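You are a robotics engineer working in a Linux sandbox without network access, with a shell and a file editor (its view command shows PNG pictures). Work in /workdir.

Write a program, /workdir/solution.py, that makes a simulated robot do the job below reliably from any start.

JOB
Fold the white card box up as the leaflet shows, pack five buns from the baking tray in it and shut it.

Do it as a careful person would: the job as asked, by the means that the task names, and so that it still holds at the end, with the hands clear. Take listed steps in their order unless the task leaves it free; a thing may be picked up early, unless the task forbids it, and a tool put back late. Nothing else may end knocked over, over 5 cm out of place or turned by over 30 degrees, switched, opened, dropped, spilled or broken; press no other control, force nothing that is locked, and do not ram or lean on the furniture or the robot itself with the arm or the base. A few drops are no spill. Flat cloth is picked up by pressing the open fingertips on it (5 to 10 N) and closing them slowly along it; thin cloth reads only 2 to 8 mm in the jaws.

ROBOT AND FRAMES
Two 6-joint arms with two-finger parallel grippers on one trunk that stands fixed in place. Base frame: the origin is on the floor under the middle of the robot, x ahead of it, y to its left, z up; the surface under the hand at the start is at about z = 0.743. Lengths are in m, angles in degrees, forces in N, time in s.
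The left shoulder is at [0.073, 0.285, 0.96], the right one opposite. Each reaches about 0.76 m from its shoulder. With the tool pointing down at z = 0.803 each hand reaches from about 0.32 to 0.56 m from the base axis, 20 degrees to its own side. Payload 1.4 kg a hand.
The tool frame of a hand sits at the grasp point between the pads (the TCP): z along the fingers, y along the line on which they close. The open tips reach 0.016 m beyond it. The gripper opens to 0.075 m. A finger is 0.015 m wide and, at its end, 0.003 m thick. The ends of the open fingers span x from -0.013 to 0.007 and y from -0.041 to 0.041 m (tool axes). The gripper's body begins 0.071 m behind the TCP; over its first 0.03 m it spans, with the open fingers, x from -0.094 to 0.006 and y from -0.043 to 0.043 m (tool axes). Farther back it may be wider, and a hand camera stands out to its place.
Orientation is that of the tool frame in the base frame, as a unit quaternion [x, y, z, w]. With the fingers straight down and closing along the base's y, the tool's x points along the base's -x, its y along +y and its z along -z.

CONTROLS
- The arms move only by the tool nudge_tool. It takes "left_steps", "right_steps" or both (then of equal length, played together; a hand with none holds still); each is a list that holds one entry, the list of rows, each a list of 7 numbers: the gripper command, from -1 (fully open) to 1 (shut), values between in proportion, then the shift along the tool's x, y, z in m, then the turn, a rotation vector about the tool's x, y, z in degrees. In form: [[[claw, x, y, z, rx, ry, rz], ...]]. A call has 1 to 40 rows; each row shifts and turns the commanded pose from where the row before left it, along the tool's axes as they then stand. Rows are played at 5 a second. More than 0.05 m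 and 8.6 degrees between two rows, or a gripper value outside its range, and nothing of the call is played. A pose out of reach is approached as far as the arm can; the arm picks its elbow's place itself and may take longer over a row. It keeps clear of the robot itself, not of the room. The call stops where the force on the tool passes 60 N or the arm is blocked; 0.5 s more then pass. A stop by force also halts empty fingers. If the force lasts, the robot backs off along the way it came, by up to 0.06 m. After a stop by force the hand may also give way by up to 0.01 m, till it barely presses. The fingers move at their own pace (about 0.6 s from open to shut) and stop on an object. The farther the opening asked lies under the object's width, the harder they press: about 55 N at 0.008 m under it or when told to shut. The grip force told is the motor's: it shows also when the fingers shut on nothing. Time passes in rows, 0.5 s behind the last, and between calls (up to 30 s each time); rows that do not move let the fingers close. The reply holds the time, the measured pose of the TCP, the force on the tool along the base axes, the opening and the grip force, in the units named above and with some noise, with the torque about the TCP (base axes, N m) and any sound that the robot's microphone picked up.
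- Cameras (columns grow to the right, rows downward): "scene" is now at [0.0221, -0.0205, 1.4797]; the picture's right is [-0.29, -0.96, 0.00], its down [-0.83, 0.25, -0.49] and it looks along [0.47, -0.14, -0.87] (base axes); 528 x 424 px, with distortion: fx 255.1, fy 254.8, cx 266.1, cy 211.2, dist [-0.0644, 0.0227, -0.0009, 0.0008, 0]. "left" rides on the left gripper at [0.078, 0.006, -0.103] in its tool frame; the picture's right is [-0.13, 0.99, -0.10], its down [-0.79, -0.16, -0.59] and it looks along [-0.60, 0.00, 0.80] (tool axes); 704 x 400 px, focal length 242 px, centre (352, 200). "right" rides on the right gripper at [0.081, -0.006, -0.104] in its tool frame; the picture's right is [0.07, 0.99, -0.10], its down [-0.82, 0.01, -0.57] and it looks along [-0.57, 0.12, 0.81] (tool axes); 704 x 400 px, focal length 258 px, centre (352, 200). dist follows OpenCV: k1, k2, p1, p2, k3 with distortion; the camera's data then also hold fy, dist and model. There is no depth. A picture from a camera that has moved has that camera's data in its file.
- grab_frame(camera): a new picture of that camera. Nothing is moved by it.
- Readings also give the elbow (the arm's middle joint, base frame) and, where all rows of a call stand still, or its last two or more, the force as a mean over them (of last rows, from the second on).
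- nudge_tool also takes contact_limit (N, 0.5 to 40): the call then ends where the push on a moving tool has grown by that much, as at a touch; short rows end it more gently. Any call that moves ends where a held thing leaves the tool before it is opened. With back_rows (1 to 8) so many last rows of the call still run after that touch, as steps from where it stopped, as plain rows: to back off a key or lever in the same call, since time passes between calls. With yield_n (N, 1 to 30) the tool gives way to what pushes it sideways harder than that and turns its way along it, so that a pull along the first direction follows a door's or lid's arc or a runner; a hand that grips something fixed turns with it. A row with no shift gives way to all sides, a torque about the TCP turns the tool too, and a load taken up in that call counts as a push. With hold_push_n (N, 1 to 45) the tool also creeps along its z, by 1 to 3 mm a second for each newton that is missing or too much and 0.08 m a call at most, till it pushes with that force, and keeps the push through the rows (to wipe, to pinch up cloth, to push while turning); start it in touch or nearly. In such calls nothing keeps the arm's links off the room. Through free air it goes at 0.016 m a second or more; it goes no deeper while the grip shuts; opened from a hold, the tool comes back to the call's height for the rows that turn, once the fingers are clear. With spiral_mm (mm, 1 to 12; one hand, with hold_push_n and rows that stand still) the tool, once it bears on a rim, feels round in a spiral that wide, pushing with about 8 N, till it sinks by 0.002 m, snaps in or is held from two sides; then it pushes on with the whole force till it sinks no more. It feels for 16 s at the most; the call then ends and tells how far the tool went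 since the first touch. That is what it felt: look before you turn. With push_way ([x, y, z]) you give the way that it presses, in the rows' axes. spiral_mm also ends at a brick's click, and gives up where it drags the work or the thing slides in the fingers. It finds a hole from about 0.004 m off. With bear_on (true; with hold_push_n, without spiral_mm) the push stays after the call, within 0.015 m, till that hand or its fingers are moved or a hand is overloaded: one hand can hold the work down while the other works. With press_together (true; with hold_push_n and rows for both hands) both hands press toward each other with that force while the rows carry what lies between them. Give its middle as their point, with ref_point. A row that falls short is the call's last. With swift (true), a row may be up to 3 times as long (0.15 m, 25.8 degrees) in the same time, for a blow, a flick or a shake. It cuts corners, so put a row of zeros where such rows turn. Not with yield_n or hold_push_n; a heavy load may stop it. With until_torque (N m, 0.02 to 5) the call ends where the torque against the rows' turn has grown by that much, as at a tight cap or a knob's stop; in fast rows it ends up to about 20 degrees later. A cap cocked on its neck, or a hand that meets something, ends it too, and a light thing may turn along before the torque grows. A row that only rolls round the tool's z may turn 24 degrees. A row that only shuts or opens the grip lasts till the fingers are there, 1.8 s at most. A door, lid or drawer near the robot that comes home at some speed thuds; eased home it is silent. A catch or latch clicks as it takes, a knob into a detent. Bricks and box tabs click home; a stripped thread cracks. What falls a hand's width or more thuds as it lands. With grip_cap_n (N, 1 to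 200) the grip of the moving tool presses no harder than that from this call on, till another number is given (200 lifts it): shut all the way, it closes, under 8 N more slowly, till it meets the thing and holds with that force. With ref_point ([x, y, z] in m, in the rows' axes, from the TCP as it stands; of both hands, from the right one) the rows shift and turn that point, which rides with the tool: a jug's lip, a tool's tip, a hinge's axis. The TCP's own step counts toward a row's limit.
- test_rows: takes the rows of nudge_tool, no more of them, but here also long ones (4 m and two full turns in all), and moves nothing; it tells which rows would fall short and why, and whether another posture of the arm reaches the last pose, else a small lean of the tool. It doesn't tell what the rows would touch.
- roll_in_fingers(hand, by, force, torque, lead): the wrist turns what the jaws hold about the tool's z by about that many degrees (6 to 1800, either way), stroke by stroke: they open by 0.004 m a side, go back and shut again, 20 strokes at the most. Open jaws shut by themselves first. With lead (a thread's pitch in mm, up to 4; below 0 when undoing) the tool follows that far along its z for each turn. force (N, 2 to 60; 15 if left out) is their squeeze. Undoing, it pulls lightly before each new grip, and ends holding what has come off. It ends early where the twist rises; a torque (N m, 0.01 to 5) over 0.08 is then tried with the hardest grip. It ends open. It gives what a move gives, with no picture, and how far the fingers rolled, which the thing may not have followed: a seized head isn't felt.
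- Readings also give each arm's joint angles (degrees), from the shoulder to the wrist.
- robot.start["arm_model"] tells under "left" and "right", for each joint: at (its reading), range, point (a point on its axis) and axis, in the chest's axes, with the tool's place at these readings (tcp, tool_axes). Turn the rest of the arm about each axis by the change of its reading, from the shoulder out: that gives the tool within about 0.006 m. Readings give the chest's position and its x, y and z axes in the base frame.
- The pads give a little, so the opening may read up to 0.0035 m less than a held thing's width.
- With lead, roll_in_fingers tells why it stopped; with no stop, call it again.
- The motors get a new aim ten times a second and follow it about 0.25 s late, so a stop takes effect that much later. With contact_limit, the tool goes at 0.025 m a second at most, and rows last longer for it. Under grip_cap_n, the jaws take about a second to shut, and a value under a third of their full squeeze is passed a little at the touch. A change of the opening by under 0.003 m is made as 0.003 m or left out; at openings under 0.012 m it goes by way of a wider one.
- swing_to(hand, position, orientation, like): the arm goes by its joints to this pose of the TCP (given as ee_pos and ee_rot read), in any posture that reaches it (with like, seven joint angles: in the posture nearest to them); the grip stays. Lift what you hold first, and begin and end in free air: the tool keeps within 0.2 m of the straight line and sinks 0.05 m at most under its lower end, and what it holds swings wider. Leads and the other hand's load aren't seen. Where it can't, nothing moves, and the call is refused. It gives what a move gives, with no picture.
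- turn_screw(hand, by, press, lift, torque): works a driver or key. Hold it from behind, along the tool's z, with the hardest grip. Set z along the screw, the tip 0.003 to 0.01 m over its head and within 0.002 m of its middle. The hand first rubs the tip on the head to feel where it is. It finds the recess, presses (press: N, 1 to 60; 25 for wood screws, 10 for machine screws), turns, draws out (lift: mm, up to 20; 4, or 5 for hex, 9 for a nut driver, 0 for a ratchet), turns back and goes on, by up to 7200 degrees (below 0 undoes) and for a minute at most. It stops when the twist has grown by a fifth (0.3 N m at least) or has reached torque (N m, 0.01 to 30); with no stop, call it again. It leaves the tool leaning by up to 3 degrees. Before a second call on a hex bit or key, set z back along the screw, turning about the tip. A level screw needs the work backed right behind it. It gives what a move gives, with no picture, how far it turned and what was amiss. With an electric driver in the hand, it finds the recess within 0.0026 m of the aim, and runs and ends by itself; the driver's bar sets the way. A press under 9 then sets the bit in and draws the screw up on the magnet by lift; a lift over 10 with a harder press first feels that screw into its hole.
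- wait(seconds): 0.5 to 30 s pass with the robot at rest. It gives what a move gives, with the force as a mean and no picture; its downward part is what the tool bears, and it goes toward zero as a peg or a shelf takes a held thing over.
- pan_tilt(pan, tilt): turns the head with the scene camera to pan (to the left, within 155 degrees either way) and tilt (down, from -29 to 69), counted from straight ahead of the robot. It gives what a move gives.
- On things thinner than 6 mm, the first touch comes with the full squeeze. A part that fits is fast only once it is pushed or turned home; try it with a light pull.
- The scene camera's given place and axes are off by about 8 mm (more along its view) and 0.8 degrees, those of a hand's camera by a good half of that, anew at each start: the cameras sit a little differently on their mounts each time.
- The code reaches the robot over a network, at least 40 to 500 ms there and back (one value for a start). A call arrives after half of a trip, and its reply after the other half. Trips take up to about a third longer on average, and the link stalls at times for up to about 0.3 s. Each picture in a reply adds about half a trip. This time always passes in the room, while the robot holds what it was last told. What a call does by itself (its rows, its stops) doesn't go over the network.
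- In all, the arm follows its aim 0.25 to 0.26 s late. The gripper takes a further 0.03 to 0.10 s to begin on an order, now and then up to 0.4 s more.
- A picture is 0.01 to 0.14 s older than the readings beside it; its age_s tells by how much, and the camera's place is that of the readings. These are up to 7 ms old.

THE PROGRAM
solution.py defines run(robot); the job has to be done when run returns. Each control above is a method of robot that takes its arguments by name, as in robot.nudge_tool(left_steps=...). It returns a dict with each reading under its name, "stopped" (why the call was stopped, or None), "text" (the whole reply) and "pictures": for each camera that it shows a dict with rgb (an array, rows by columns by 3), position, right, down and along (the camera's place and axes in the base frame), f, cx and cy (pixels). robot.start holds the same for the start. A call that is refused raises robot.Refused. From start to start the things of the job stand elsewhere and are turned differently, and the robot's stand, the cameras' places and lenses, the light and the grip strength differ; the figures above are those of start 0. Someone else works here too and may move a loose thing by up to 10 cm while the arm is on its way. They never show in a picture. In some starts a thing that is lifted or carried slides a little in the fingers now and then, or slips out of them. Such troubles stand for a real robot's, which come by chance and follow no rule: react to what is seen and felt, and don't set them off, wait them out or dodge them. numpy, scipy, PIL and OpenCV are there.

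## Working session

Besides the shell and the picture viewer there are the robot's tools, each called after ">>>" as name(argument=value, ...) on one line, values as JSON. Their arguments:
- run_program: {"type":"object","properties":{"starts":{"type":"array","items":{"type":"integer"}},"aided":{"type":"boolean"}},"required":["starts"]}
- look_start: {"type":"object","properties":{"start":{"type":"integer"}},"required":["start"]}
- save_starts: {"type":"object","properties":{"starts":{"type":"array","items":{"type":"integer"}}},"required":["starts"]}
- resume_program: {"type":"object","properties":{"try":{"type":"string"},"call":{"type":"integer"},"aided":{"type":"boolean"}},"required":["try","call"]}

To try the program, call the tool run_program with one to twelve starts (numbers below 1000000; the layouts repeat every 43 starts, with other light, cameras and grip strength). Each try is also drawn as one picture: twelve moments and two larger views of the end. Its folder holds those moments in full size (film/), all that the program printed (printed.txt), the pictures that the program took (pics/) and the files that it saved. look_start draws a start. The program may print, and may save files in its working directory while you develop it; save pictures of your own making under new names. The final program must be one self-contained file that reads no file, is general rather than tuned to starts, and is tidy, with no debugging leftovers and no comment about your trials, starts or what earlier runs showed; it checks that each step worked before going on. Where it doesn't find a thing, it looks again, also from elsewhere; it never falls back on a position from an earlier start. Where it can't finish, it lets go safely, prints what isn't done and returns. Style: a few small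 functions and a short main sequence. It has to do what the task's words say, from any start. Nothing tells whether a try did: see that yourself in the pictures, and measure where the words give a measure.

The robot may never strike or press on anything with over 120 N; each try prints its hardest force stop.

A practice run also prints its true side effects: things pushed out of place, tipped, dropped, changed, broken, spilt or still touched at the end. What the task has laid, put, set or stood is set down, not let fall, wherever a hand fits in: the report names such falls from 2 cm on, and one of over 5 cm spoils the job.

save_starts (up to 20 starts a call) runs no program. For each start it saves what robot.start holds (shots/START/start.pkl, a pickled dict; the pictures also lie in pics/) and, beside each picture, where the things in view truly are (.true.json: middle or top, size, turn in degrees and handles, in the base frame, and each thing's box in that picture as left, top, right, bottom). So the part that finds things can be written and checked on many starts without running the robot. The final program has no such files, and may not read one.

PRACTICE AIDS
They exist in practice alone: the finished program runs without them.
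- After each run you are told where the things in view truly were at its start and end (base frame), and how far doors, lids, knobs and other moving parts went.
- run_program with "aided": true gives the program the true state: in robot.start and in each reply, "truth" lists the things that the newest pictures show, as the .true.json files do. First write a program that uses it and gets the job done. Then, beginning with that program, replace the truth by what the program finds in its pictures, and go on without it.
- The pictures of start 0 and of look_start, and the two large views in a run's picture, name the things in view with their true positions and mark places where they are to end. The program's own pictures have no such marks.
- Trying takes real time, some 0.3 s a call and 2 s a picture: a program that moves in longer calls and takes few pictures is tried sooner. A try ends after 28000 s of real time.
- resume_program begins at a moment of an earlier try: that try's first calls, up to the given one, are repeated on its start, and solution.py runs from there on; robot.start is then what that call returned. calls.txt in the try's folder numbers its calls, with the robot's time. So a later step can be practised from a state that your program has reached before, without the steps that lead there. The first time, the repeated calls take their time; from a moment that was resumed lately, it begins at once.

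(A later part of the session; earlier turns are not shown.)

```bash
cd /workdir && diff solution.py old/r107/solution.py && echo same; cat core.py
```

```text
same
import itertools
import math
import re
from contextlib import suppress

import cv2
import numpy as np
from numpy.linalg import inv, norm
from scipy.ndimage import binary_opening, distance_transform_edt, label
from scipy.optimize import least_squares
from scipy.spatial.transform import Rotation

# ---------------------------------------------------------------- frames (4 x 4, mm, degrees)

X, Y, Z = 0, 1, 2


def sin(angle):
    return math.sin(math.radians(angle))


def cos(angle):
    return math.cos(math.radians(angle))


def shift(x=0.0, y=0.0, z=0.0):
    frame = np.eye(4)
    frame[:3, 3] = x, y, z
    return frame


def turn(axis, angle):
    frame = np.eye(4)
    i, j = (axis + 1) % 3, (axis + 2) % 3
    c, s = cos(angle), sin(angle)
    frame[i, i], frame[i, j], frame[j, i], frame[j, j] = c, -s, s, c
    return frame


def twist(frame):
    """A frame as six numbers: its shift and its rotation vector."""
    return np.r_[frame[:3, 3], Rotation.from_matrix(frame[:3, :3]).as_rotvec(degrees=True)]


def untwist(six):
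    frame = shift(*six[:3])
    frame[:3, :3] = Rotation.from_rotvec(six[3:6], degrees=True).as_matrix()
    return frame


def raised_to(level, frame):
    return shift(z=max(0, level - frame[Z, 3])) @ frame


def carry(frame, points):
    return np.asarray(points, float) @ frame[:3, :3].T + frame[:3, 3]


# ---------------------------------------------------------------- the box

def mirrored(half):
    return half + [(-x, y) for x, y in half[::-1]]


def flipped(outline):
    return [(-x, y) for x, y in outline[::-1]]


FRONT_EAR = [(47.3, 0), (47.3, 38.5), (36.5, 59.2), (2.5, 59.2), (2.5, 0)]
BACK_EAR = [(47.3, 0), (47.3, 36.5), (36.5, 56.2), (2.5, 56.2), (2.5, 0)]
WING = [(175.3, 0), (159.3, 40.7), (51, 40.7), (23.3, 26.5), (9, 13), (5.4, 0)]
SIDE = mirrored([(93.2, 0), (93.2, 49.5)])

# Panel: parent, place of its crease on the parent (x, y, heading), outline.
# A panel's x runs along its crease, its y away from the crease, its z out of its inner face.
PANELS = {
    "base": (None, (0, 0, 0), mirrored([(91.5, -96.5), (91.5, 96.5)])),
    "left side": ("base", (-91.5, 0, 90), SIDE),
    "right side": ("base", (91.5, 0, -90), SIDE),
    "left front ear": ("left side", (-93.2, 0, 90), FRONT_EAR),
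    "right front ear": ("right side", (93.2, 0, -90), flipped(FRONT_EAR)),
    "left back ear": ("left side", (93.2, 0, -90), flipped(BACK_EAR)),
    "right back ear": ("right side", (-93.2, 0, 90), BACK_EAR),
    "front wall": ("base", (0, -96.5, 180), mirrored([(93, 0), (93, 49)])),
    "wall top": ("front wall", (0, 49, 0), mirrored([(88, 0), (88, 6.7)])),
    "inner wall": ("wall top", (0, 6.7, 0), mirrored([(88, 0), (86, 45.7), (69, 45.7), (67, 48.7), (35, 48.7), (33, 45.7)])),
    "back wall": ("base", (0, 96.5, 0), mirrored([(91, 0), (91, 49.8)])),
    "lid": ("back wall", (0, 49.8, 0), mirrored([(87, 0), (87, 182.3)])),
    "left lid wing": ("lid", (-87, 0, 90), WING),
    "right lid wing": ("lid", (87, 0, -90), flipped(WING)),
    "lid flap": ("lid", (0, 182.3, 0), mirrored([(81, 0), (70, 40.4)])),
}


class Box:
    """Where the box is (the middle of its base) and how far each crease is folded."""

    def __init__(self, pose):
        self.pose = self.home = pose
        self.angles = dict.fromkeys(PANELS, 0.0)
        self.loose = {}  # the creases worked since they were last seen, with the angles that they had then

    def expect(self, name, angle):
        self.angles[name] = max(angle, self.loose.setdefault(name, self.angles[name]))

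    def crease(self, name):
        parent, (x, y, heading), _ = PANELS[name]
        return (self.panel(parent) if parent else self.pose) @ shift(x, y) @ turn(Z, heading)

    def panel(self, name):
        return self.crease(name) @ turn(X, self.angles[name])

    def corners(self, name):
        return carry(self.panel(name), np.pad(PANELS[name][2], ((0, 0), (0, 1))))

    def level(self, height):
        return self.pose[Z, 3] + height

    def is_at(self, pose, within):
        off = twist(inv(self.pose) @ pose)
        return norm(off[:2]) < within and abs(off[5]) < within / 3


def carried_by(name):
    return [name] + [other for child in PANELS if PANELS[child][0] == name for other in carried_by(child)]


def depth(name):
    return max(y for _, y in PANELS[name][2])


# ---------------------------------------------------------------- the arms

OPEN = 75
TOOL = shift(z=16) @ turn(Y, 180)  # the TCP in a hand's frame, which lies between the tips, z up the fingers
STIFFNESS = np.radians([80e3, 80e3, 80e3, 10e3, 10e3, 10e3]) * np.pi / 180
FRICTION = np.array([0.13, 0.25, 0.25, 0.2, 0.2, 0.2])  # degrees by which each joint trails its aim
STRAIN = np.array([24, 24, 8.9, 24, 24, 24, 222])  # how far the aim may lead each joint (degrees) and the tips (mm)
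UPPER_ARM, FOREARM, ELBOW_CRANK = 264.0, 252.3, 13.8
HAND = [(0, 45, 0), (0, -45, 0), (0, 60, 95), (0, -60, 95), (92, 58, 95), (92, -58, 95), (-100, 0, 120)]


class Failed(Exception):
    pass


class Arm:
    def __init__(self, robot, side):
        model = robot.start["arm_model"][side]
        self.robot, self.side, self.reply = robot, side, robot.start
        self.foot = shift(*1000 * np.add(model["point"][0], robot.start["chest position"])[:2], 1000 * robot.start["chest position"][2])
        self.limits = np.delete(model["range"], 2, axis=0)
        self.offsets = self.usual = self.lag = np.zeros(6)
        self.bracket = self.drift = np.eye(4)
        self.body = 170  # how far ahead the robot's body is taken to reach
        self.daring = 1  # the part of STRAIN that the robot allows
        self.sent, self.width, self.clicked = self.reading(), self.opening(), False
        self.forget()

    def forget(self):
        self.queue, self.aim, self.load = [], self.pose(), np.zeros((3, 4))

    def fail(self, why):
        self.forget()
        raise Failed(f"the {self.side} arm {why}")

    def opening(self):
        return 1000 * self.reply[self.side + "_gripper_width"]

    def grip(self):
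        return self.reply[self.side + "_grasp_force"]

    def reading(self):
        tcp = shift(*np.multiply(1000, self.reply[self.side + "_ee_pos"]))
        tcp[:3, :3] = Rotation.from_quat(self.reply[self.side + "_ee_rot"]).as_matrix()
        return self.drift @ tcp @ inv(TOOL)

    def pose(self):
        return self.forward(self.joints(self.reading()) + self.offsets)

    def correct(self, play):
        self.offsets = self.usual + play
        self.aim, self.sent = self.pose(), self.forward(self.joints(self.reading()) + self.lag)

    def rebase(self, move):
        self.foot, self.drift, self.sent, self.aim = move @ self.foot, move @ self.drift, move @ self.sent, move @ self.aim

    def forward(self, q):
        elbow = self.foot @ turn(Z, -q[0]) @ shift(20) @ turn(Y, q[1]) @ shift(z=UPPER_ARM)
        wrist = elbow @ turn(Y, q[2] - ELBOW_CRANK) @ shift(z=FOREARM) @ turn(Y, q[3] + ELBOW_CRANK - 180)
        return wrist @ shift(z=-74) @ turn(X, q[4] - 90) @ turn(Z, q[5]) @ shift(-44, 0, -182.7)

    def joints(self, pose):
        wrist = inv(self.foot) @ pose @ shift(44, 0, 182.7)
        swing = -math.degrees(math.atan2(wrist[Y, 3], wrist[X, 3]))
        wrist = turn(Z, swing) @ wrist
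        pitch = math.atan2(wrist[X, Z], wrist[Z, Z])
        out, up = wrist[X, 3] + 74 * math.sin(pitch) - 20, wrist[Z, 3] + 74 * math.cos(pitch)
        bend = math.acos(np.clip((out ** 2 + up ** 2 - UPPER_ARM ** 2 - FOREARM ** 2) / (2 * UPPER_ARM * FOREARM), -1, 1))
        rise = math.atan2(out, up) - math.atan2(FOREARM * math.sin(bend), UPPER_ARM + FOREARM * math.cos(bend))
        q = np.degrees([rise, bend, pitch - rise - bend, -math.asin(wrist[Y, Z]), math.atan2(wrist[Y, X], wrist[Y, Y])])
        return np.r_[swing, q + [0, ELBOW_CRANK, 180 - ELBOW_CRANK, 90, 0]]

    def levers(self, q):
        """How a degree of each joint changes the hand's frame."""
        return np.array([self.forward(q + nudge) - self.forward(q - nudge) for nudge in np.eye(6) / 2])[:, :3]

    def needed_push(self, most):
        """The force that would bring the hand to its aim against what now holds it back."""
        levers = self.levers(self.joints(self.aim))[..., 3]
        push = self.load[:, 3] + np.linalg.solve(levers.T / STIFFNESS @ levers + np.eye(3), (self.aim - self.pose())[:3, 3])
        return push / max(1, norm(push) / most)

    def ease(self, poses):
        """Degrees by which the joints stay clear of their ends, and of a stretched elbow, over these poses."""
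        q = np.array([self.joints(pose) - self.offsets for pose in poses])
        return min((q - self.limits[:, 0]).min(), (self.limits[:, 1] - q).min(), (q[:, 2].min() - 35) / 2)

    def handiest(self, poses, ways, plenty=8):
        """The first of these turns of the hand in which it takes all the poses with ease."""
        return max(ways, key=lambda way: min(plenty, self.ease([pose @ way for pose in poses]), *(4 + self.room(pose @ way) / 4 for pose in poses)))

    def room(self, pose):
        """How far the hand keeps from the robot's body, in mm."""
        parts = carry(inv(self.drift) @ pose, HAND)
        return np.maximum(parts[:, X] - self.body, parts[:, Z] - 890).min()

    def command(self, q, load):
        """Where to aim the soft joints so that they overcome their friction and exert a load.
        Where that aim would lie in the robot's body, the push is slanted a little outward, and then lessened."""
        levers = self.levers(q)
        for give in np.linspace(0, 2, 21):
            beyond = min(1, 2 - give) * np.tensordot(levers, load - np.outer([min(1, give) / 5, 0, 0], load[Z])) / STIFFNESS
            strain = np.r_[abs(beyond), norm(beyond @ levers[..., 3])] / STRAIN / self.daring
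            pose = self.forward(q - self.offsets + self.lag + beyond / max(1, *strain))
            if self.room(pose) > 0:
                break
        return pose

    def to(self, pose=None, width=None, push=(0, 0, 0), at=(0, 0, 0), step=30, rows=1):
        """Queue a straight move, at whose end the hand exerts the force `push` at its point `at`."""
        start, before = self.aim, self.load
        self.aim, self.load = start if pose is None else pose, np.outer(push, [*at, 1])
        self.width = self.width if width is None else width
        way = twist(inv(start) @ self.aim)
        rows = math.ceil(max(rows, norm(way[:3]) / step, norm(way[3:]) / 8, norm(push - before[:, 3]) / 7))
        q = self.joints(start)
        for part in np.arange(1, rows + 1) / rows:
            goal = start @ untwist(way * part)
            if self.ease([goal]) < -3:
                self.fail("can't reach its work")
            self.lag, q = np.clip(self.lag + self.joints(goal) - q, -FRICTION, FRICTION), self.joints(goal)
            self.queue.append((self.command(q, before + part * (self.load - before)), self.width))
        return self

    def over(self, pose, level):
        """A pose raised to the height `level`, and leaned about the tips as far as the arm needs it."""
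        heading, raised = turn(Z, -self.joints(pose)[0]), raised_to(level, pose)
        axis = pose[:3, :3].T @ heading[:3, Y]
        return raised @ self.handiest([raised], [untwist([0, 0, 0, *-lean * axis]) for lean in range(0, 45, 4)], 3)

    def travel(self, pose, level, width=OPEN):
        """Queue a move to a pose by way of the height `level`, or as high as the arm gets."""
        ends = self.aim, pose
        level = next((level - less for less in range(0, 120, 20) if self.ease([self.over(end, level - less) for end in ends]) > 0), level)
        if self.aim[Z, 3] < level:
            self.to(self.over(self.aim, level))
        here, there = self.joints(self.aim), self.joints(self.over(pose, level))
        for q in np.linspace(here, there, 2 + int(max(norm(there - here) / 8, norm((pose - self.aim)[:2, 3]) / 45)))[1:]:
            self.to(raised_to(level, self.forward(q)), width, step=48)
        return self.to(pose)

    def go(self, grip=200):
        """Play what is queued, squeezing with at most `grip` N."""
        while self.queue:
            rows, sent = [], self.sent
            while len(rows) < min(40, len(self.queue)):
                pose, width = self.queue[len(rows)]
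                way = twist(inv(sent @ TOOL) @ pose @ TOOL)
                parts = math.ceil(max(1, norm(way[:3]) / 49, norm(way[3:]) / 8.5))
                sent = sent @ TOOL @ untwist(way / parts) @ inv(TOOL)
                if parts > 1:
                    self.queue.insert(len(rows), (sent, width))
                rows.append(np.r_[np.clip(1 - 2 * width / OPEN, -1, 1), way[:3] / parts / 1000, way[3:] / parts].tolist())
            verdict = self.robot.test_rows(**{self.side + "_steps": [rows]})["text"]
            if self.side + " hand would fall short" in verdict:
                self.body += 12 * ("robot's body" in verdict and self.body < 200)
                self.fail("has no room for its work")
            self.reply = self.robot.nudge_tool(**{self.side + "_steps": [rows]}, grip_cap_n=grip)
            cut_short = re.search(r"as far as the arm can: row (\d+)", self.reply["text"])
            played = int(cut_short[1]) if cut_short else len(rows)
            self.sent = self.queue[played - 1][0]
            self.clicked |= "click" in verdict + self.reply["text"]
            if self.reply["stopped"]:
                self.daring = max(0.9, self.daring - 0.035 * ("blocked" in self.reply["stopped"]))
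                self.other.reply = self.reply
                self.sent, self.other.sent = self.reading(), self.other.reading()
                self.fail("lost its hold" if "left the tool" in self.reply["stopped"] else "was stopped on its way")
            del self.queue[:played]
```

```bash
cd /workdir && cat buns.py && cat x13.py && cat g80.py && cat mk.py
```

```text
# ---------------------------------------------------------------- the buns

SEATS = [(37, 55), (-37, 55), (0, 5), (37, -45), (-37, -45)]
GENTLE, STEADY = 2.8, 1.2  # N: to close on a bun, and to hold it without squeezing anew
PINK, CRUST = (1, -1.7, 0.7), (0.3, 0.3, -0.6)  # weights of red, green and blue


def beyond_walls(box, points):
    return abs(carry(inv(box.pose), points)[..., :2]).max(-1) - 91


def ring(image, radius):
    """For each pixel, the values on a circle round it, sorted."""
    return np.sort([np.roll(image, (round(radius * cos(a)), round(radius * sin(a))), (0, 1)) for a in range(0, 360, 18)], axis=0)


def find_buns(view, box, colour=PINK):
    """The middles of round patches of a bun's size that have more of a colour than what is around them; the clearest first."""
    image, places = from_above(view, box.level(15), 2)
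    tint = cv2.GaussianBlur(np.log(np.float32(image) + 20) @ np.float32(colour), (0, 0), 1)
    inside, around = ring(tint, 8.5), ring(tint, 16.5)
    scores = cv2.GaussianBlur(inside[2] - np.where(beyond_walls(box, places) < -18, around[4], around[13]), (0, 0), 2)
    scores *= (norm(places - view.camera()[:3, 3], axis=2) < (330 if view.arm else 1100)) & (places[..., Y] < box.pose[Y, 3] + 170)
    peaks = np.argwhere((scores == cv2.dilate(scores, np.ones((29, 29)))) & (scores > 0.07) & (inside[10] > 0.15))
    return [places[i, j] for i, j in sorted(peaks, key=lambda peak: -scores[tuple(peak)])][:len(SEATS)]


def all_buns(arm, box, table):
    """The buns that the head sees. If it misses any, the hand looks too; last come those that lie on their face."""
    head = table.follow(box)
    buns = find_buns(head, box)
    if len(buns) < len(SEATS):
        spots = [arm.over(shift(430, y, box.level(130)) @ turn(Z, 30), 0) for y in (-300, -120, box.pose[Y, 3] - 60)]
        for found in [find_buns(view, box) for view in views_from(arm, spots)] + [find_buns(head, box, CRUST)]:
            buns += [bun for bun in found if all(norm(bun - other) > 40 for other in buns)]
        park(arm)
    return buns[:len(SEATS)]


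def bare_floor(view, hold):
    """How bare (0 to 1) the floor is beyond each finger: the tray is grey, unlike the buns and the table."""
    along = unit(np.cross(hold[:3, Y], (0, 0, 1)))
    spots = [[carry(hold, (0, side * y, 5)) + x * along for y in range(38, 63, 4) for x in (-11, 0, 11)] for side in (1, -1)]
    colours = pick(view.soft, np.array([view.pixels(some) for some in spots]))
    return np.percentile(colours.min(2) / (colours.max(2) + 1), (5, 25, 50), axis=1).mean(0)


def hand_on(arm, box, place, width, others, yaws, lean, rise, view=None):
    """The pose on a bun in this place that is within reach, keeps the fingers clear of the walls
    and the other buns, has bare floor to one side, and leans about as much as asked."""
    parts = [(x, side * (width / 2 + 3 + 0.36 * z), z) for side in (-1, 1) for z in (0, 20, 50) for x in (-9, 8 + 0.8 * z)]

    def pose(way):
        return shift(*place[:2], box.level(2)) @ turn(Z, way[0]) @ turn(Y, -way[1])

    def worth(way):
        fingers = carry(pose(way), parts)
        gaps = [6, (np.sign(beyond_walls(box, place)) * beyond_walls(box, fingers)).min(), *(norm(fingers - bun, axis=1).min() - 27 for bun in others)]
        reach = min(3, arm.ease([pose(way) @ shift(0, -24), pose(way) @ shift(0, 24), shift(z=rise) @ pose(way)]), arm.room(pose(way)) / 8)
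        return min(gaps) + 4 * reach + floor[way[0]] - abs(way[1] - lean) / 6 - abs(arm.joints(pose(way))[5]) / 60

    floor = {yaw: 40 * bare_floor(view, pose((yaw, 0))).max() if view else 0 for yaw in yaws}
    return pose(max(itertools.product(yaws, range(0, 45, 4)), key=worth))


def take_bun(arm, box, bun, lean):
    """Ease the bun that is nearest to this place off the tray's rim, and close the fingers gently on its base."""
    others, view = [], None
    for count in range(5):
        hold = hand_on(arm, box, bun, 76, others, range(-180, 180, 10), lean, 76, view)
        arm.travel(arm.over(hold, box.level(68)), box.level(68 if count else OVER_LID)).to().go()
        view = glance(arm)
        buns = find_buns(view, box)
        if all(norm(other - bun) > 35 for other in buns):
            buns += [other for other in find_buns(view, box, CRUST) if norm(other - bun) < 35]
        buns.sort(key=lambda other: norm(other - bun))
        if not buns or norm(buns[0] - bun) > 120:
            raise Failed("a bun is not where it was")
        before, bun, others = bun, buns[0], buns[1:]
        if count and norm(bun - before) < 6:
            break
    hold = shift(*(bun - before)[:2]) @ hold
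    side = np.clip(8 * bare_floor(view, hold) @ (1, -1), -1, 1) * (beyond_walls(box, bun) > 0)
    side *= arm.room(hold @ shift(0, 24 * side)) > 0
    for aside, height in (0, 45), (0, 15), (24, 13), (12, 13), (12, 0):
        arm.to(shift(z=height) @ hold @ shift(0, aside * side), 70, step=7, rows=3)
    arm.to(rows=2).to(width=0, rows=10).go(GENTLE)
    return arm.aim


def move_bun(arm, box, table, bun, seat, seated):
    """Carry a bun to its seat, no higher than it needs. Set it back in its place if it creeps in the fingers or the way is barred."""
    hold = goal = take_bun(arm, box, bun, 4 if beyond_walls(box, bun) < 0 else 20)
    lean, heading, width = math.degrees(math.asin(hold[Z, X])), twist(box.pose)[5], arm.opening()
    down = hand_on(arm, box, carry(box.pose, [*seat, 15]), 62, seated, (heading + 90, heading - 90), lean, 66)
    down = inv(box.pose) @ shift(z=1 + 22 * abs(down[Z, X] - hold[Z, X])) @ down
    try:
        arm.to(shift(z=10) @ hold, step=4).to(rows=2).go(STEADY)
        if max(33, width - 2) < arm.opening() < 62:
            arm.to(shift(z=35) @ hold, step=9)
            if beyond_walls(box, hold[:3, 3]) > 0:
                table.follow(box)
                arm.travel(box.pose @ shift(0, -150 - seat[Y], 35) @ down, box.level(37), 0)
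                arm.to(box.pose @ shift(0, -140 - seat[Y], 64) @ down, rows=2).to(shift(z=64) @ box.pose @ down).to()
            goal = box.pose @ down
            arm.to(shift(z=35) @ goal, step=15)
        arm.to(goal, step=7).to().go(STEADY)
    except Failed:
        if arm.opening() > 25 and arm.grip() > 0.9:
            arm.travel(shift(z=30) @ hold, box.level(66), 0).to(hold, step=7).go(STEADY)
    arm.to(width=max(55, arm.opening() + 10), rows=4).to(arm.aim @ shift(z=30), step=8).go(GENTLE)

def main(L, R, box, table):
    view = table.view()
    find_blank(view, box)
    seen = box.pose
    spots = [shift(0, -170, 90) @ turn(Z, 80) @ turn(Y, -15), shift(-60, -130, 120) @ turn(X, 15) @ turn(Z, 20), shift(30, -160, 120) @ turn(X, 20) @ turn(Z, 140)]
    calibrate(R, box, spots, 3)
    move = shift(*(R.reading() - R.pose())[:3, 3])
    R.rebase(move)
    box.pose = move @ box.pose
    table.drift = box.pose @ inv(seen) @ table.drift
    park(R)
    buns = sorted(find_buns(table.view(), box), key=lambda bun: norm(bun - R.foot[:3, 3]))
    say = lambda: f"{R.opening():.1f}/{R.grip():.1f}"
    for b, bun in enumerate(buns):
        lost = True
        for k in range(28):
            try:
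                if k % 14 == 0 or lost:
                    R.to(shift(z=40) @ R.aim)
                    hold = take_bun(R, box, bun, 20)
                    bun = carry(hold, (10, 0, 0)); bun[2] = box.level(15)
                    note("@@first", b, k, say())
                    R.to(width=66, rows=4).go(GENTLE)
                lost = False
                cap = (1.2, 1.7, 2.2, 2.8)[k % 4]
                R.to(width=0, rows=10).go(cap)
                out = [cap, say()]
                try:
                    R.to(shift(z=10) @ hold, step=4).to(rows=2).go(STEADY)
                    out.append(say())
                    up = shift(z=35) @ hold
                    R.to(up, step=9).to(shift(*-50 * unit((hold - R.foot)[:2, 3])) @ up, step=48).to(up, step=48).to(rows=8).to(hold, step=7).to().go(STEADY)
                    out.append(say())
                except Failed as e:
                    out.append(f"LOST {say()} {R.reply['stopped']}"[:40])
                    lost = True
                lost |= R.opening() < 33
                note("@@", b, k, *out)
                R.to(width=66 + k % 5, rows=4).go(GENTLE)
            except Failed as e:
                note("@@err", b, k, e)
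                R.to(width=70, rows=3).go()
                break
    park(R.to(shift(z=40) @ R.aim))


GENTLE = 1.7
import glob,re,collections,numpy as np,sys
np.set_printoptions(precision=1,suppress=True,linewidth=170)
D=collections.defaultdict(list)
for f in sorted(sum((glob.glob(f'runs/{p}*/notes.txt') for p in sys.argv[1:]),[])):
    B=collections.defaultdict(list)
    for l in open(f):
        if l.startswith('@@ '):
            v=[float(x) for x in re.findall(r'[\d.]+',l.split('stopped')[0])]
            B[v[0]].append((v+v[-2:])[1:9]+['LOST' in l])
    for b,v in B.items():
        v=np.array(v)
        for i,r in enumerate(v):
            W=v[max(0,i-5):i+1,2].max();Wn=v[i+1:i+6,2].max() if i+5<len(v) else W
            D[r[1]].append([W-r[2],r[3],r[2]-r[4],r[4]-r[6],r[7],r[8],W-r[6]])
            if r[8] or r[7]>6 or W-r[6]>7.5: print(f[14:-10],int(b),r[:8],'LOST'*int(r[8]),f'W{W} next{Wn}')
for c,v in sorted(D.items()):
    v=np.array(v);ok=v[:,5]==0
    print(c,len(v),'depth',np.percentile(v[ok,6],[25,50,75,90,97,100]),'g end',np.percentile(v[ok,4],[0,5,25,50,75,90,97,100]),'resq',(v[:,2]>2).sum(),(v[ok,3]>2).sum(),'lost',v[:,5].sum())
# mk.py [extra.py] [first:last] [RUN CALL]
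import sys,pickle,base64,zlib
A=sys.argv[1:]
extra=[a for a in A if a.endswith('.py')];span=[a for a in A if ':' in a];rest=[a for a in A if a not in extra+span]
src=''.join(open(f).read() for f in ['core.py','see.py','fold.py','buns.py','job.py']+(['dev.py']+extra if A!=['final'] else []))
if span: src+='\nFIRST,LAST=%s,%s\n'%tuple(span[0].split(':'))
sts=[]
for r,c in zip(rest[::2],rest[1::2]):
    log=pickle.load(open(f'runs/{r}/log.pkl','rb'))
    st=[s for s in (pickle.loads(l['state']) for l in log) if s['n']==int(c)][0]
    st['table']=pickle.load(open(f'runs/{r}/table.pkl','rb'));sts.append(st)
if sts: src+='\nRESUMES=pickle.loads(zlib.decompress(base64.b64decode(%r)))\n'%base64.b64encode(zlib.compress(pickle.dumps(sts)))
open('solution.py','w').write(src)
compile(src,'s','exec')
```

```bash
cd /workdir && cat job.py && cat dev.py && cat hb.py && ls runs | tail -30
```

```text
# ---------------------------------------------------------------- the job

BENCH = 405, 275  # where the left hand reaches all the walls and ears


def fetch_the_blank(left, right, box, table):
    for draws_left in (3, 2, 1, 0):
        view = table.view()
        if find_blank(view, box) < 0.3:
            raise Failed("the flat box is not to be seen")
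        table.chart(view, box)
        goal = table.station(box, *BENCH, twist(box.pose)[5], 0, 105)
        if box.is_at(goal, 25) or not draws_left:
            return
        draw(left, box, goal)
        park(left)


def calibrate_the_left_arm(left, right, box, table):
    seen = box.pose
    spots = [shift(0, 70, 110) @ turn(Z, -90), shift(40, 20, 120) @ turn(Y, -20) @ turn(Z, 70), shift(-70, 120, 130) @ turn(Y, 15)]
    if calibrate(left, box, spots, 3) < 0.68:
        raise Failed("the views do not agree")
    move = shift(*(left.reading() - left.pose())[:3, 3])
    left.rebase(move)
    box.pose = move @ box.pose
    table.drift = box.pose @ inv(seen) @ table.drift


def raise_the_sides(left, right, box, table):
    sides = [("left side", 30, 405, 135), ("right side", -30, 378, 64)]
    crease(left, box, *sides[int(box.pose[X, 3] < 395)][:2], 152, 60)
    for name, along, x, footing in sides:
        slide(left, box, table.station(box, x, 275, -1, 3, footing))
        crease(left, box, name, along, 152, 82)


def calibrate_the_right_arm(left, right, box, table):
    known = box.pose
    left.travel(box.pose @ shift(0, 150, 130) @ turn(Z, -65), 0).go()
    spots = [shift(0, -170, 70) @ turn(Z, 80) @ turn(Y, -15), shift(-60, -130, 120) @ turn(X, 15) @ turn(Z, 20),
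             shift(30, -160, 120) @ turn(X, 20) @ turn(Z, 140)]
    if calibrate(right, box, spots, 0) < 0.48:
        raise Failed("the views do not agree")
    right.rebase(known @ inv(box.pose))
    box.pose = known


def fold_the_ears(left, right, box, table):
    slide(left, box, table.station(box, *BENCH, -1, 3, 64))
    for x, lean, names in (70, 3, ("left front ear", "left back ear")), (-35, 12, ("right back ear", "right front ear")):
        pin(right, box, [shift(x, -187, 1.5) @ turn(Y, -lean - more) @ turn(X, 36 + more / 2) for more in (0, 4, 8, 12, 16)], 20)
        look(left, box)
        for name in names:
            fold_ear(left, box, name, 145 if "front" in name else 152)
    park(right.to())


def crease_the_front(left, right, box, table):
    slide(left, box, table.station(box, *BENCH, -1, 3, 64))
    crease(left, box, "inner wall", 0, 165, 78)
    crease(left, box, "front wall", 0, 90, 24)


def lock_the_front(left, right, box, table):
    if not right.clicked:
        slide(left, box, table.station(box, 390, 195, -20, 6, 76, 610))
        pin(left, box, [shift(0, 10, 1.5) @ turn(X, -28) @ way for way in leans(0, 10, -10)], 30)
        roll_front(right, box)
        park(right)
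        left.to().go(30)
    if not right.clicked and has_sprung_back(left, box):
        raise Failed("the tabs did not click home")
    box.angles.update(LOCKED)
    look(left, box)


def fold_the_wings_and_the_flap(left, right, box, table):
    slide(left, box, table.station(box, 380, 140, 2, 3, 60))
    crease(left, box, "lid flap", 0, 96, 42)
    crease(left, box, "right lid wing", -100, 165, 89)
    slide(left, box, table.station(box, 430, 140, 0, 6, 135))
    crease(left, box, "left lid wing", 100, 165, 89)


def raise_the_back_wall(left, right, box, table):
    box.home = table.station(box, 390, 130, -8, 3, 97, 590)
    slide(left, box, box.home)
    left.travel(box.pose @ shift(0, 300, 100), box.level(100)).go()
    pin(right, box, [shift(0, -20, 1.5) @ turn(X, 30) @ way for way in leans(0, -10, -20)], 22)
    look(left, box)
    raise_back(left, box)
    right.to().go(30)
    park(right)
    park(left)
    read_angles([table.follow(box)], box)
    if box.angles["back wall"] < 20:
        raise Failed("the back wall sank back")


def pack_the_buns(left, right, box, table):
    """The right hand brings the buns in, the nearest first; the left one passes the first two on to the back."""
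    for _ in range(16):
        buns, seated = all_buns(right, box, table), []
        if not box.is_at(box.home, 50):
            drag(left, box, box.home, ["left side", "right side"], OVER_LID)
            park(left)
            continue
        for seat in SEATS:
            place = carry(box.pose, [*seat, 15])
            buns.sort(key=lambda bun: norm(bun - (place if beyond_walls(box, bun) < 0 else right.foot[:3, 3])))
            if not buns:
                raise Failed("a bun is not to be seen")
            if norm(buns[0] - place) > 13:
                break
            seated.append(buns.pop(0))
        else:
            return
        arm = left if carry(inv(box.pose), buns[0])[Y] > -90 else right
        move_bun(arm, box, table, buns[0], seat if arm is left else SEATS[max(2, len(seated))], seated)
        park(arm)
    raise Failed("the buns do not stay in their places")


def shut_the_lid(left, right, box, table):
    lookout = shift(0, -110, 100) @ turn(Z, 80) @ turn(Y, -15)
    approach(right, box, right.over(box.pose @ lookout, 0), 100)
    before, ajar = right.view, 165 - box.angles["lid flap"] / 5
    turn_lid_over(left, right, box, ajar)
    for less in (2, 4, 0, 6):
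        tuck_flap(left, right, box)
        pressed = table.view()
        left.to(behind_lid(box, 150), step=5).to().go()
        if stays_down(box, pressed, table.view()):
            break
        box.angles.update({"back wall": 90, "lid": 60})
        locate(glance(right), box, ["lid"])
        swing_lid(left, box, 150, ajar - less)
    park(left.to(behind_lid(box, 95)).to(behind_lid(box, 50)))
    if not stays_down(box, pressed, table.view()):
        box.angles.update({"back wall": 52, "lid": 55, "lid flap": 60})
        raise Failed("the lid sprang open")
    box.angles.update(dict.fromkeys(carried_by("back wall"), 90))
    approach(right, box, right.over(box.pose @ lookout, 0), 100)
    park(right)
    if card_beside(box, before, right.view) > 0.5:
        print("Not done: a wing of the lid is outside the box.")


STEPS = [fetch_the_blank, calibrate_the_left_arm, raise_the_sides, calibrate_the_right_arm, fold_the_ears, crease_the_front,
         lock_the_front, fold_the_wings_and_the_flap, raise_the_back_wall, pack_the_buns, shut_the_lid]


def let_go(left, right):
    for arm in right, left:
        arm.forget()
        with suppress(Failed):
            arm.to(width=min(OPEN, arm.opening() + 20), rows=5).go()
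            arm.correct(0)
            arm.to(arm.over(arm.aim, arm.aim[Z, 3] + 50), step=10).go()
    for arm in right, left, right:
        with suppress(Failed):
            park(arm)


def attempt(step, left, right, box, table):
    """Do a step. If it fails, let go, see anew how the box lies, and try again."""
    for count in range(4):
        try:
            if count and step is not fetch_the_blank:
                match([table.view()], box, 40)
            if count and STEPS.index(step) in range(2, 9):
                overlook(left, box, OVER_LID)
                look(left, box)
            step(left, right, box, table)
            return True
        except (Failed, table.robot.Refused) as trouble:
            print(f"Trying to {step.__name__.replace('_', ' ')}: {trouble}.")
            let_go(left, right)
    return False


def run(robot):
    left, right = Arm(robot, "left"), Arm(robot, "right")
    left.other, right.other = right, left
    box, table = Box(np.eye(4)), Table(robot)
    park(left)
    park(right)
    for done, step in enumerate(STEPS):
        if not attempt(step, left, right, box, table):
            print("Not done:", ", ".join(step.__name__.replace("_", " ") for step in STEPS[done:]))
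            return


import pickle, base64, traceback, sys, zlib
np.set_printoptions(precision=1, suppress=True, linewidth=170)
RESUME, RESUMES = None, []
G = {}
SHORT = {"left side": "Ls", "right side": "Rs", "left front ear": "LF", "right front ear": "RF", "left back ear": "LB", "right back ear": "RB", "front wall": "fw", "wall top": "wt", "inner wall": "iw", "back wall": "bw", "lid": "lid", "left lid wing": "Lw", "right lid wing": "Rw", "lid flap": "fl"}
LONG = {v: k for k, v in SHORT.items()}
TRUE = {}


def note(*a):
    with open("notes.txt", "a") as f:
        print(*a, file=f)


def take_truth(r):
    for t in r.get("truth", []):
        if t["name"].startswith("white card box"):
            TRUE[t["name"][15:]] = t
    TRUE["buns"] = [np.multiply(1000, t["centre"]) for t in r.get("truth", []) if t["name"] == "bun"]
    TRUE["now"] = {t["name"][15:] for t in r.get("truth", [])}


def true_box():
    c = np.array(TRUE[""]["centre"]) * 1000
    a = TRUE[""]["yaw"]
    piv = {"front wall": -90, "back wall": 90, "left side": 180, "right side": 0}
    ds = [np.angle(complex(*(np.array(TRUE[k]["pivot"]) * 1000 - c)[:2]) * np.exp(-1j * np.radians(a + v))) for k, v in piv.items() if k in TRUE["now"]]
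    box = Box(shift(*c) @ turn(Z, a + np.degrees(np.mean(ds + [0]))))
    for k in SHORT:
        if k in TRUE:
            box.angles[k] = TRUE[k]["now"]
    return box


def truth_text():
    if "" not in TRUE:
        return ""
    t = TRUE[""]
    out = f"box {' '.join(str(round(v * 1000)) for v in t['centre'])} {t['yaw']:.0f}" + (f" tilt {t['tilt']}" if t["tilt"] else "")
    return out + "".join(f" {s}{'' if k in TRUE['now'] else '?'}{TRUE[k]['now']:.0f}" for k, s in SHORT.items() if k in TRUE and abs(TRUE[k]["now"]) > 1.5)


class Spy:
    def __init__(self, robot):
        self.real, self.start, self.Refused, self.log = robot, dict(robot.start), robot.Refused, []
        self.n0, self.told = 0, []
        if RESUME:
            self.start = dict(RESUME["start"], **robot.start)
            TRUE.update(RESUME["true"])
            self.n0 = RESUME["n"]
        self.last = self.start
        take_truth(robot.start)

    def state(self):
        out = {k: {n: v for n, v in o.__dict__.items() if n not in ("robot", "queue", "reply", "view", "other")} for k, o in G.items()}
        return pickle.dumps(dict(out, n=self.n0 + len(self.log), true=TRUE, start={k: v for k, v in dict(self.start, **self.last).items() if k not in ("pictures", "truth")}))

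    def __getattr__(self, name):
        def call(**kw):
            r = getattr(self.real, name)(**kw)
            if name == "test_rows":
                if "every row is in reach" not in r["text"]:
                    note("   TEST", r["text"][:260].replace("\n", " "))
                self.log.append(dict(self.last, call=name, pictures={}))
                self.log[-1]["state"] = self.state()
                return r
            take_truth(r) if "truth" in r else 0
            self.log.append(dict(r, call=name))
            words = [self.n0 + len(self.log), name[:4]]
            if "left_ee_pos" in r:
                self.last = r
            else:
                self.log[-1] = dict(self.last, **self.log[-1])
            for side in ("left", "right"):
                if side + "_steps" in kw and name == "nudge_tool" and side in G:
                    a = G[side]
                    a.reply = r
                    B = G["box"].pose
                    p, g = inv(B) @ a.pose(), inv(B) @ a.aim
                    words[1:] = [f"{r['t']:.0f}s", side[0], np.round(p[:3, 3]).astype(int), "err", np.round(np.r_[(p - g)[:3, 3], twist(p @ inv(g))[3:]]).astype(int), f"w {a.opening():.1f}/{a.width:.0f}"] + ([f"F{np.round(r[side + '_force']).astype(int)} g{r[side + '_grasp_force']:.0f}"] if norm(r[side + "_force"]) > 6 else [])
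            extra = [l for l in r.get("text", "").split("\n") if not l.startswith(("t:", "left_", "right_", "chest", "head", "left joints", "right joints"))]
            if name != "grab_frame":
                now = truth_text().split()
                note(*words, "|", *now[1:5] * (now[:5] != self.told[:5]), *[w for w in now[5:] if w not in self.told and "?" not in w], *extra)
                self.told = [w.replace("?", "") for w in now]
            self.log[-1]["state"] = self.state()
            return r
        return call

    def mark(self, text=""):
        if self.log:
            self.log[-1]["state"] = self.state()
        note("##", text, "call", self.n0 + len(self.log), truth_text())


def run(robot):
    global RESUME
    if RESUMES:
        RESUME = min(RESUMES, key=lambda s: abs(s["start"]["t"] - robot.start["t"]))
    spy = Spy(robot)
    L, R = G["left"], G["right"] = Arm(spy, "left"), Arm(spy, "right")
    G["box"] = Box(np.eye(4))
    L.other, R.other = R, L
    table = Table(spy)
    try:
        if RESUME:
            for k in G:
                G[k].__dict__.update(RESUME[k])
            table.__dict__.update(RESUME["table"])
            for k in ("left", "right"):
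                glance(G[k])
        else:
            park(L), park(R)
        main(L, R, G["box"], table)
    except SystemError:
        pass
    except Exception:
        print(traceback.format_exc()[-600:])
    finally:
        spy.grab_frame(camera="scene")
        robot.pan_tilt(pan=150, tilt=-25)
        pickle.dump(spy.log, open("log.pkl", "wb"))
        pickle.dump({k: v for k, v in table.__dict__.items() if k != "robot"}, open("table.pkl", "wb"))


FIRST, LAST, TROUBLES = 0, 99, []


def main(L, R, box, table):
    for k, step in list(enumerate(STEPS))[FIRST:LAST]:
        ok = attempt(step, L, R, box, table)
        L.robot.mark(f"{k} {step.__name__}")
        if not ok:
            return print("NOT DONE", k)


def let_go(*arms, real=let_go):
    note("!! FAILED", sys.exc_info()[1], [f"{f.name}:{f.lineno}" for f in traceback.extract_tb(sys.exc_info()[2]) if f.name != "g"][1:])
    real(*arms)
    TROUBLES.append(1)
    if len(TROUBLES) > 2 or arms[0].reply["t"] > 3000:
        raise SystemError("enough")


def find_buns(view, box, *a, real=find_buns):
    buns = real(view, box, *a)
    note("    buns", *[np.round(carry(inv(box.pose), b)[:2]).astype(int) for b in buns], "true", *([np.round(carry(inv(true_box().pose), b)).astype(int) for b in TRUE.get("buns", [])] if "" in TRUE else []))
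    return buns


def watched(f):
    def g(arm, box, *a, **k):
        r = f(arm, box, *a, **k)
        if "" in TRUE:
            t = true_box()
            e = twist(inv(t.pose) @ box.pose)
            note("   ", f.__name__, f"{r:.2f}", "pose err", e[[0, 1, 2, 5]], *[f"{SHORT[n]} {box.angles[n]:.0f}/{t.angles[n]:.0f}" for n in SHORT if abs(box.angles[n] - t.angles[n]) > 2.5], "off", arm.offsets - (arm.usual if f.__name__ != "calibrate" else 0))
        else:
            note("   ", f.__name__, f"{r:.2f}", twist(box.pose)[[0, 1, 2, 5]], *[f"{SHORT[n]}{box.angles[n]:.0f}" for n in SHORT if abs(box.angles[n]) > 2.5])
        arm.robot.log[-1]["state"] = arm.robot.state()
        return r
    return g


look, calibrate, approach = watched(look), watched(calibrate), watched(approach)


def stays_down(*a, real=stays_down):
    r = real(*a)
    note("    stays_down", r)
    return r


def take_bun(arm, box, *a, real=take_bun):
    r = real(arm, box, *a)
    note("    took", np.round(100 * bare_floor(arm.view, r)), f"lean {math.degrees(math.asin(r[2, 0])):.0f}")
    return r


def _fail(arm, why, real=Arm.fail):
    note("  ?? fail", arm.side, why, [f.name for f in traceback.extract_stack()][-5:-1])
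    real(arm, why)


Arm.fail = _fail


def card_beside(*a, real=card_beside):
    r = real(*a)
    note("    card_beside", round(r, 2))
    return r
# held bun in the hand's frame, per grasp
import sys
sys.argv.append('x')
exec(open('t47.py').read())
import glob
for p in sys.argv[1:-1]:
  for d in sorted(glob.glob(f'runs/{p}*')):
    log=pickle.load(open(d+'/log.pkl','rb'));out=[];prev=None
    for l in log:
        if l['call']!='nudge_tool':continue
        st=pickle.loads(l['state'])
        if st['box']['angles']['back wall']<15 and st['box']['angles']['left side']>5: continue
        cur=None
        for k in ('left','right'):
            w=l[k+'_gripper_width']*1000
            if st[k]['width']==0 and w>15:
                A=Arm(types.SimpleNamespace(start=st['start']),k);A.__dict__.update(st[k]);TRUE.clear();TRUE.update(st['true'])
                B=[t for t in l.get('truth',[]) if t['name']=='bun']
                if not B: continue
                M=inv(A.pose())@st['box']['pose']@inv(true_box().pose)
                b=min(B,key=lambda t:norm(carry(M,np.multiply(1000,t['centre']))));c=carry(M,np.multiply(1000,b['centre']))
                cur=k
                if prev is None: out.append(f"\n{d[5:].replace('start','')} {st['n']} {k[0]} s{b['size'][0]*1000:.0f} lean{math.degrees(math.asin(A.pose()[2,0])):.0f}:")
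                out.append(f"w{w:.1f}g{l[k+'_grasp_force']:.1f}({c[0]:.0f},{c[2]:.0f})t{b.get('tilt',0)}"+' LEFT'*bool(l['stopped']))
        prev=cur
    print(*out,end='')
106_start93
106_start97
106_start99
107_start112
107_start115
107_start116
107_start117
107_start118
107_start120
107_start122
107_start124
107_start125
107_start126
107_start127
107_start128
108_start107
108_start108
108_start110
108_start111
108_start125
108_start46
108_start49
108_start53
108_start63
108_start71
108_start78
108_start99
109_start108
109_start125
109_start46
```

```bash
cd /workdir && python3 g80.py 108 | tail -45; grep -h '@@' runs/108_start108/notes.txt | head -40
```

```text
107 0 [16.   1.2 56.1  1.  47.8  1.9 44.2  3.4]  W56.1 next52.7
107 0 [17.   1.7 52.7  0.9 45.8  2.6 46.   2.9]  W56.1 next49.0
107 0 [18.   2.2 45.5  1.7 45.5  2.4 45.5  2.7]  W56.1 next49.0
107 0 [19.   2.8 42.8  3.4 42.8  3.4 43.   3.8]  W56.1 next49.0
107 0 [21.   1.7 48.3  1.7 48.3  0.4 16.1  0. ] LOST W56.1 next48.8
107 1 [20.   1.2 49.7  1.1 49.7  1.1 29.4  0. ] LOST W49.7 next47.1
107 1 [23.   2.8 41.9  4.6 41.9  4.5 41.9  4.3]  W49.7 next49.7
107 3 [13.   1.7  0.   9.9  0.   8.7  0.   8.7]  W46.9 next51.1
107 3 [18.   2.2 43.5  3.1 43.5  2.9 43.5  3.5]  W51.1 next45.1
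107 3 [24.   1.2 47.4  0.  37.   0.6  0.   0. ] LOST W47.4 next47.4
110 4 [ 0.   1.2  0.  44.   0.  43.7  0.  43.7]  W0.0 next36.3
110 4 [ 3.   2.8 32.4  6.1 32.7  5.8 32.7  6.3]  W36.3 next36.3
110 4 [4.  1.2 0.3 0.  0.3 0.1 0.3 0.1]  W36.3 next36.3
110 4 [ 5.   1.7  0.  11.2  0.  10.6  0.  11. ]  W36.3 next36.3
125 0 [14.   2.2 48.3  2.2 48.3  2.3 48.3  2.3] LOST W50.1 next46.5
125 0 [20.   1.2 52.2  0.8 52.2  1.  47.7  9.7]  W52.2 next49.8
125 2 [ 9.   1.7 43.5  4.8 43.5  4.9 40.8  6.7]  W47.4 next43.2
125 2 [22.   2.2 35.7 19.1 37.2  5.6 37.8  4.7]  W45.9 next51.3
125 2 [24.   1.2 51.3  1.  39.9  4.5 39.6  3.1]  W51.3 next51.3
125 2 [25.   1.7 41.4  2.2 41.4  2.1 41.7  2.8]  W51.3 next51.3
125 2 [26.   2.2 42.   2.3 42.   2.1 42.   1.7]  W51.3 next51.3
125 2 [27.   2.8 39.3  3.1 39.3  3.3 39.6  3.9]  W51.3 next51.3
46 0 [ 2.   2.2 38.8  1.6 39.4  5.  39.4  5.3]  W47.3 next43.2
46 1 [17.   1.7 49.   1.3 49.   1.4 33.7  0.1] LOST W49.6 next46.6
46 2 [ 0.   1.2 47.3  1.4 47.3  2.2 21.8  0. ] LOST W47.3 next48.6
46 2 [ 2.   2.2 45.2  2.7 45.2  2.6 19.4  0.1] LOST W47.3 next48.6
46 3 [7.  2.8 0.  0.1 0.  0.1 0.  0. ]  W47.6 next56.8
46 3 [ 8.   1.2 56.8  0.6 53.   0.5  0.  37. ]  W56.8 next47.6
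46 3 [ 9.   1.7 47.6  0.8 47.6  1.4 47.6  1.1]  W56.8 next47.9
46 3 [10.   2.2 45.2  2.3 45.2  1.8 45.2  1.8]  W56.8 next47.9
46 3 [11.   2.8 43.9  2.6 43.9  2.3 43.9  3. ]  W56.8 next47.9
46 3 [12.   1.2 44.2  2.9 44.2  2.5 44.2  2.6]  W56.8 next47.9
46 3 [13.   1.7 46.6  1.4 46.6  1.4 46.6  0.9]  W56.8 next47.9
46 3 [20.   1.2 49.   1.  43.2  7.1 27.2  0. ] LOST W49.0 next46.9
1.2 121 depth [ 0.   1.2  3.9  5.3 11.8 56.8] g end [ 0.1  0.7  1.2  1.8  2.5  3.3  5.1 43.7] resq 12 5 lost 4.0
1.7 121 depth [ 0.9  3.1  4.8  6.2  9.8 46.9] g end [ 0.6  0.9  1.4  2.   2.6  3.1  4.4 11. ] resq 3 3 lost 2.0
2.2 120 depth [ 1.4  3.   4.7  6.2  8.  11.6] g end [0.5 1.2 1.7 2.2 2.7 3.6 4.6 5.3] resq 2 0 lost 2.0
2.8 120 depth [ 2.   3.9  5.4  6.7  9.5 47.6] g end [0.  1.6 2.1 2.5 3.4 4.3 5.  6.3] resq 0 0 lost 0.0
@@err 0 0 the right arm has no room for its work
@@err 1 0 the right arm has no room for its work
@@err 2 0 the right arm has no room for its work
@@err 3 0 the right arm has no room for its work
@@err 4 0 the right arm has no room for its work
```

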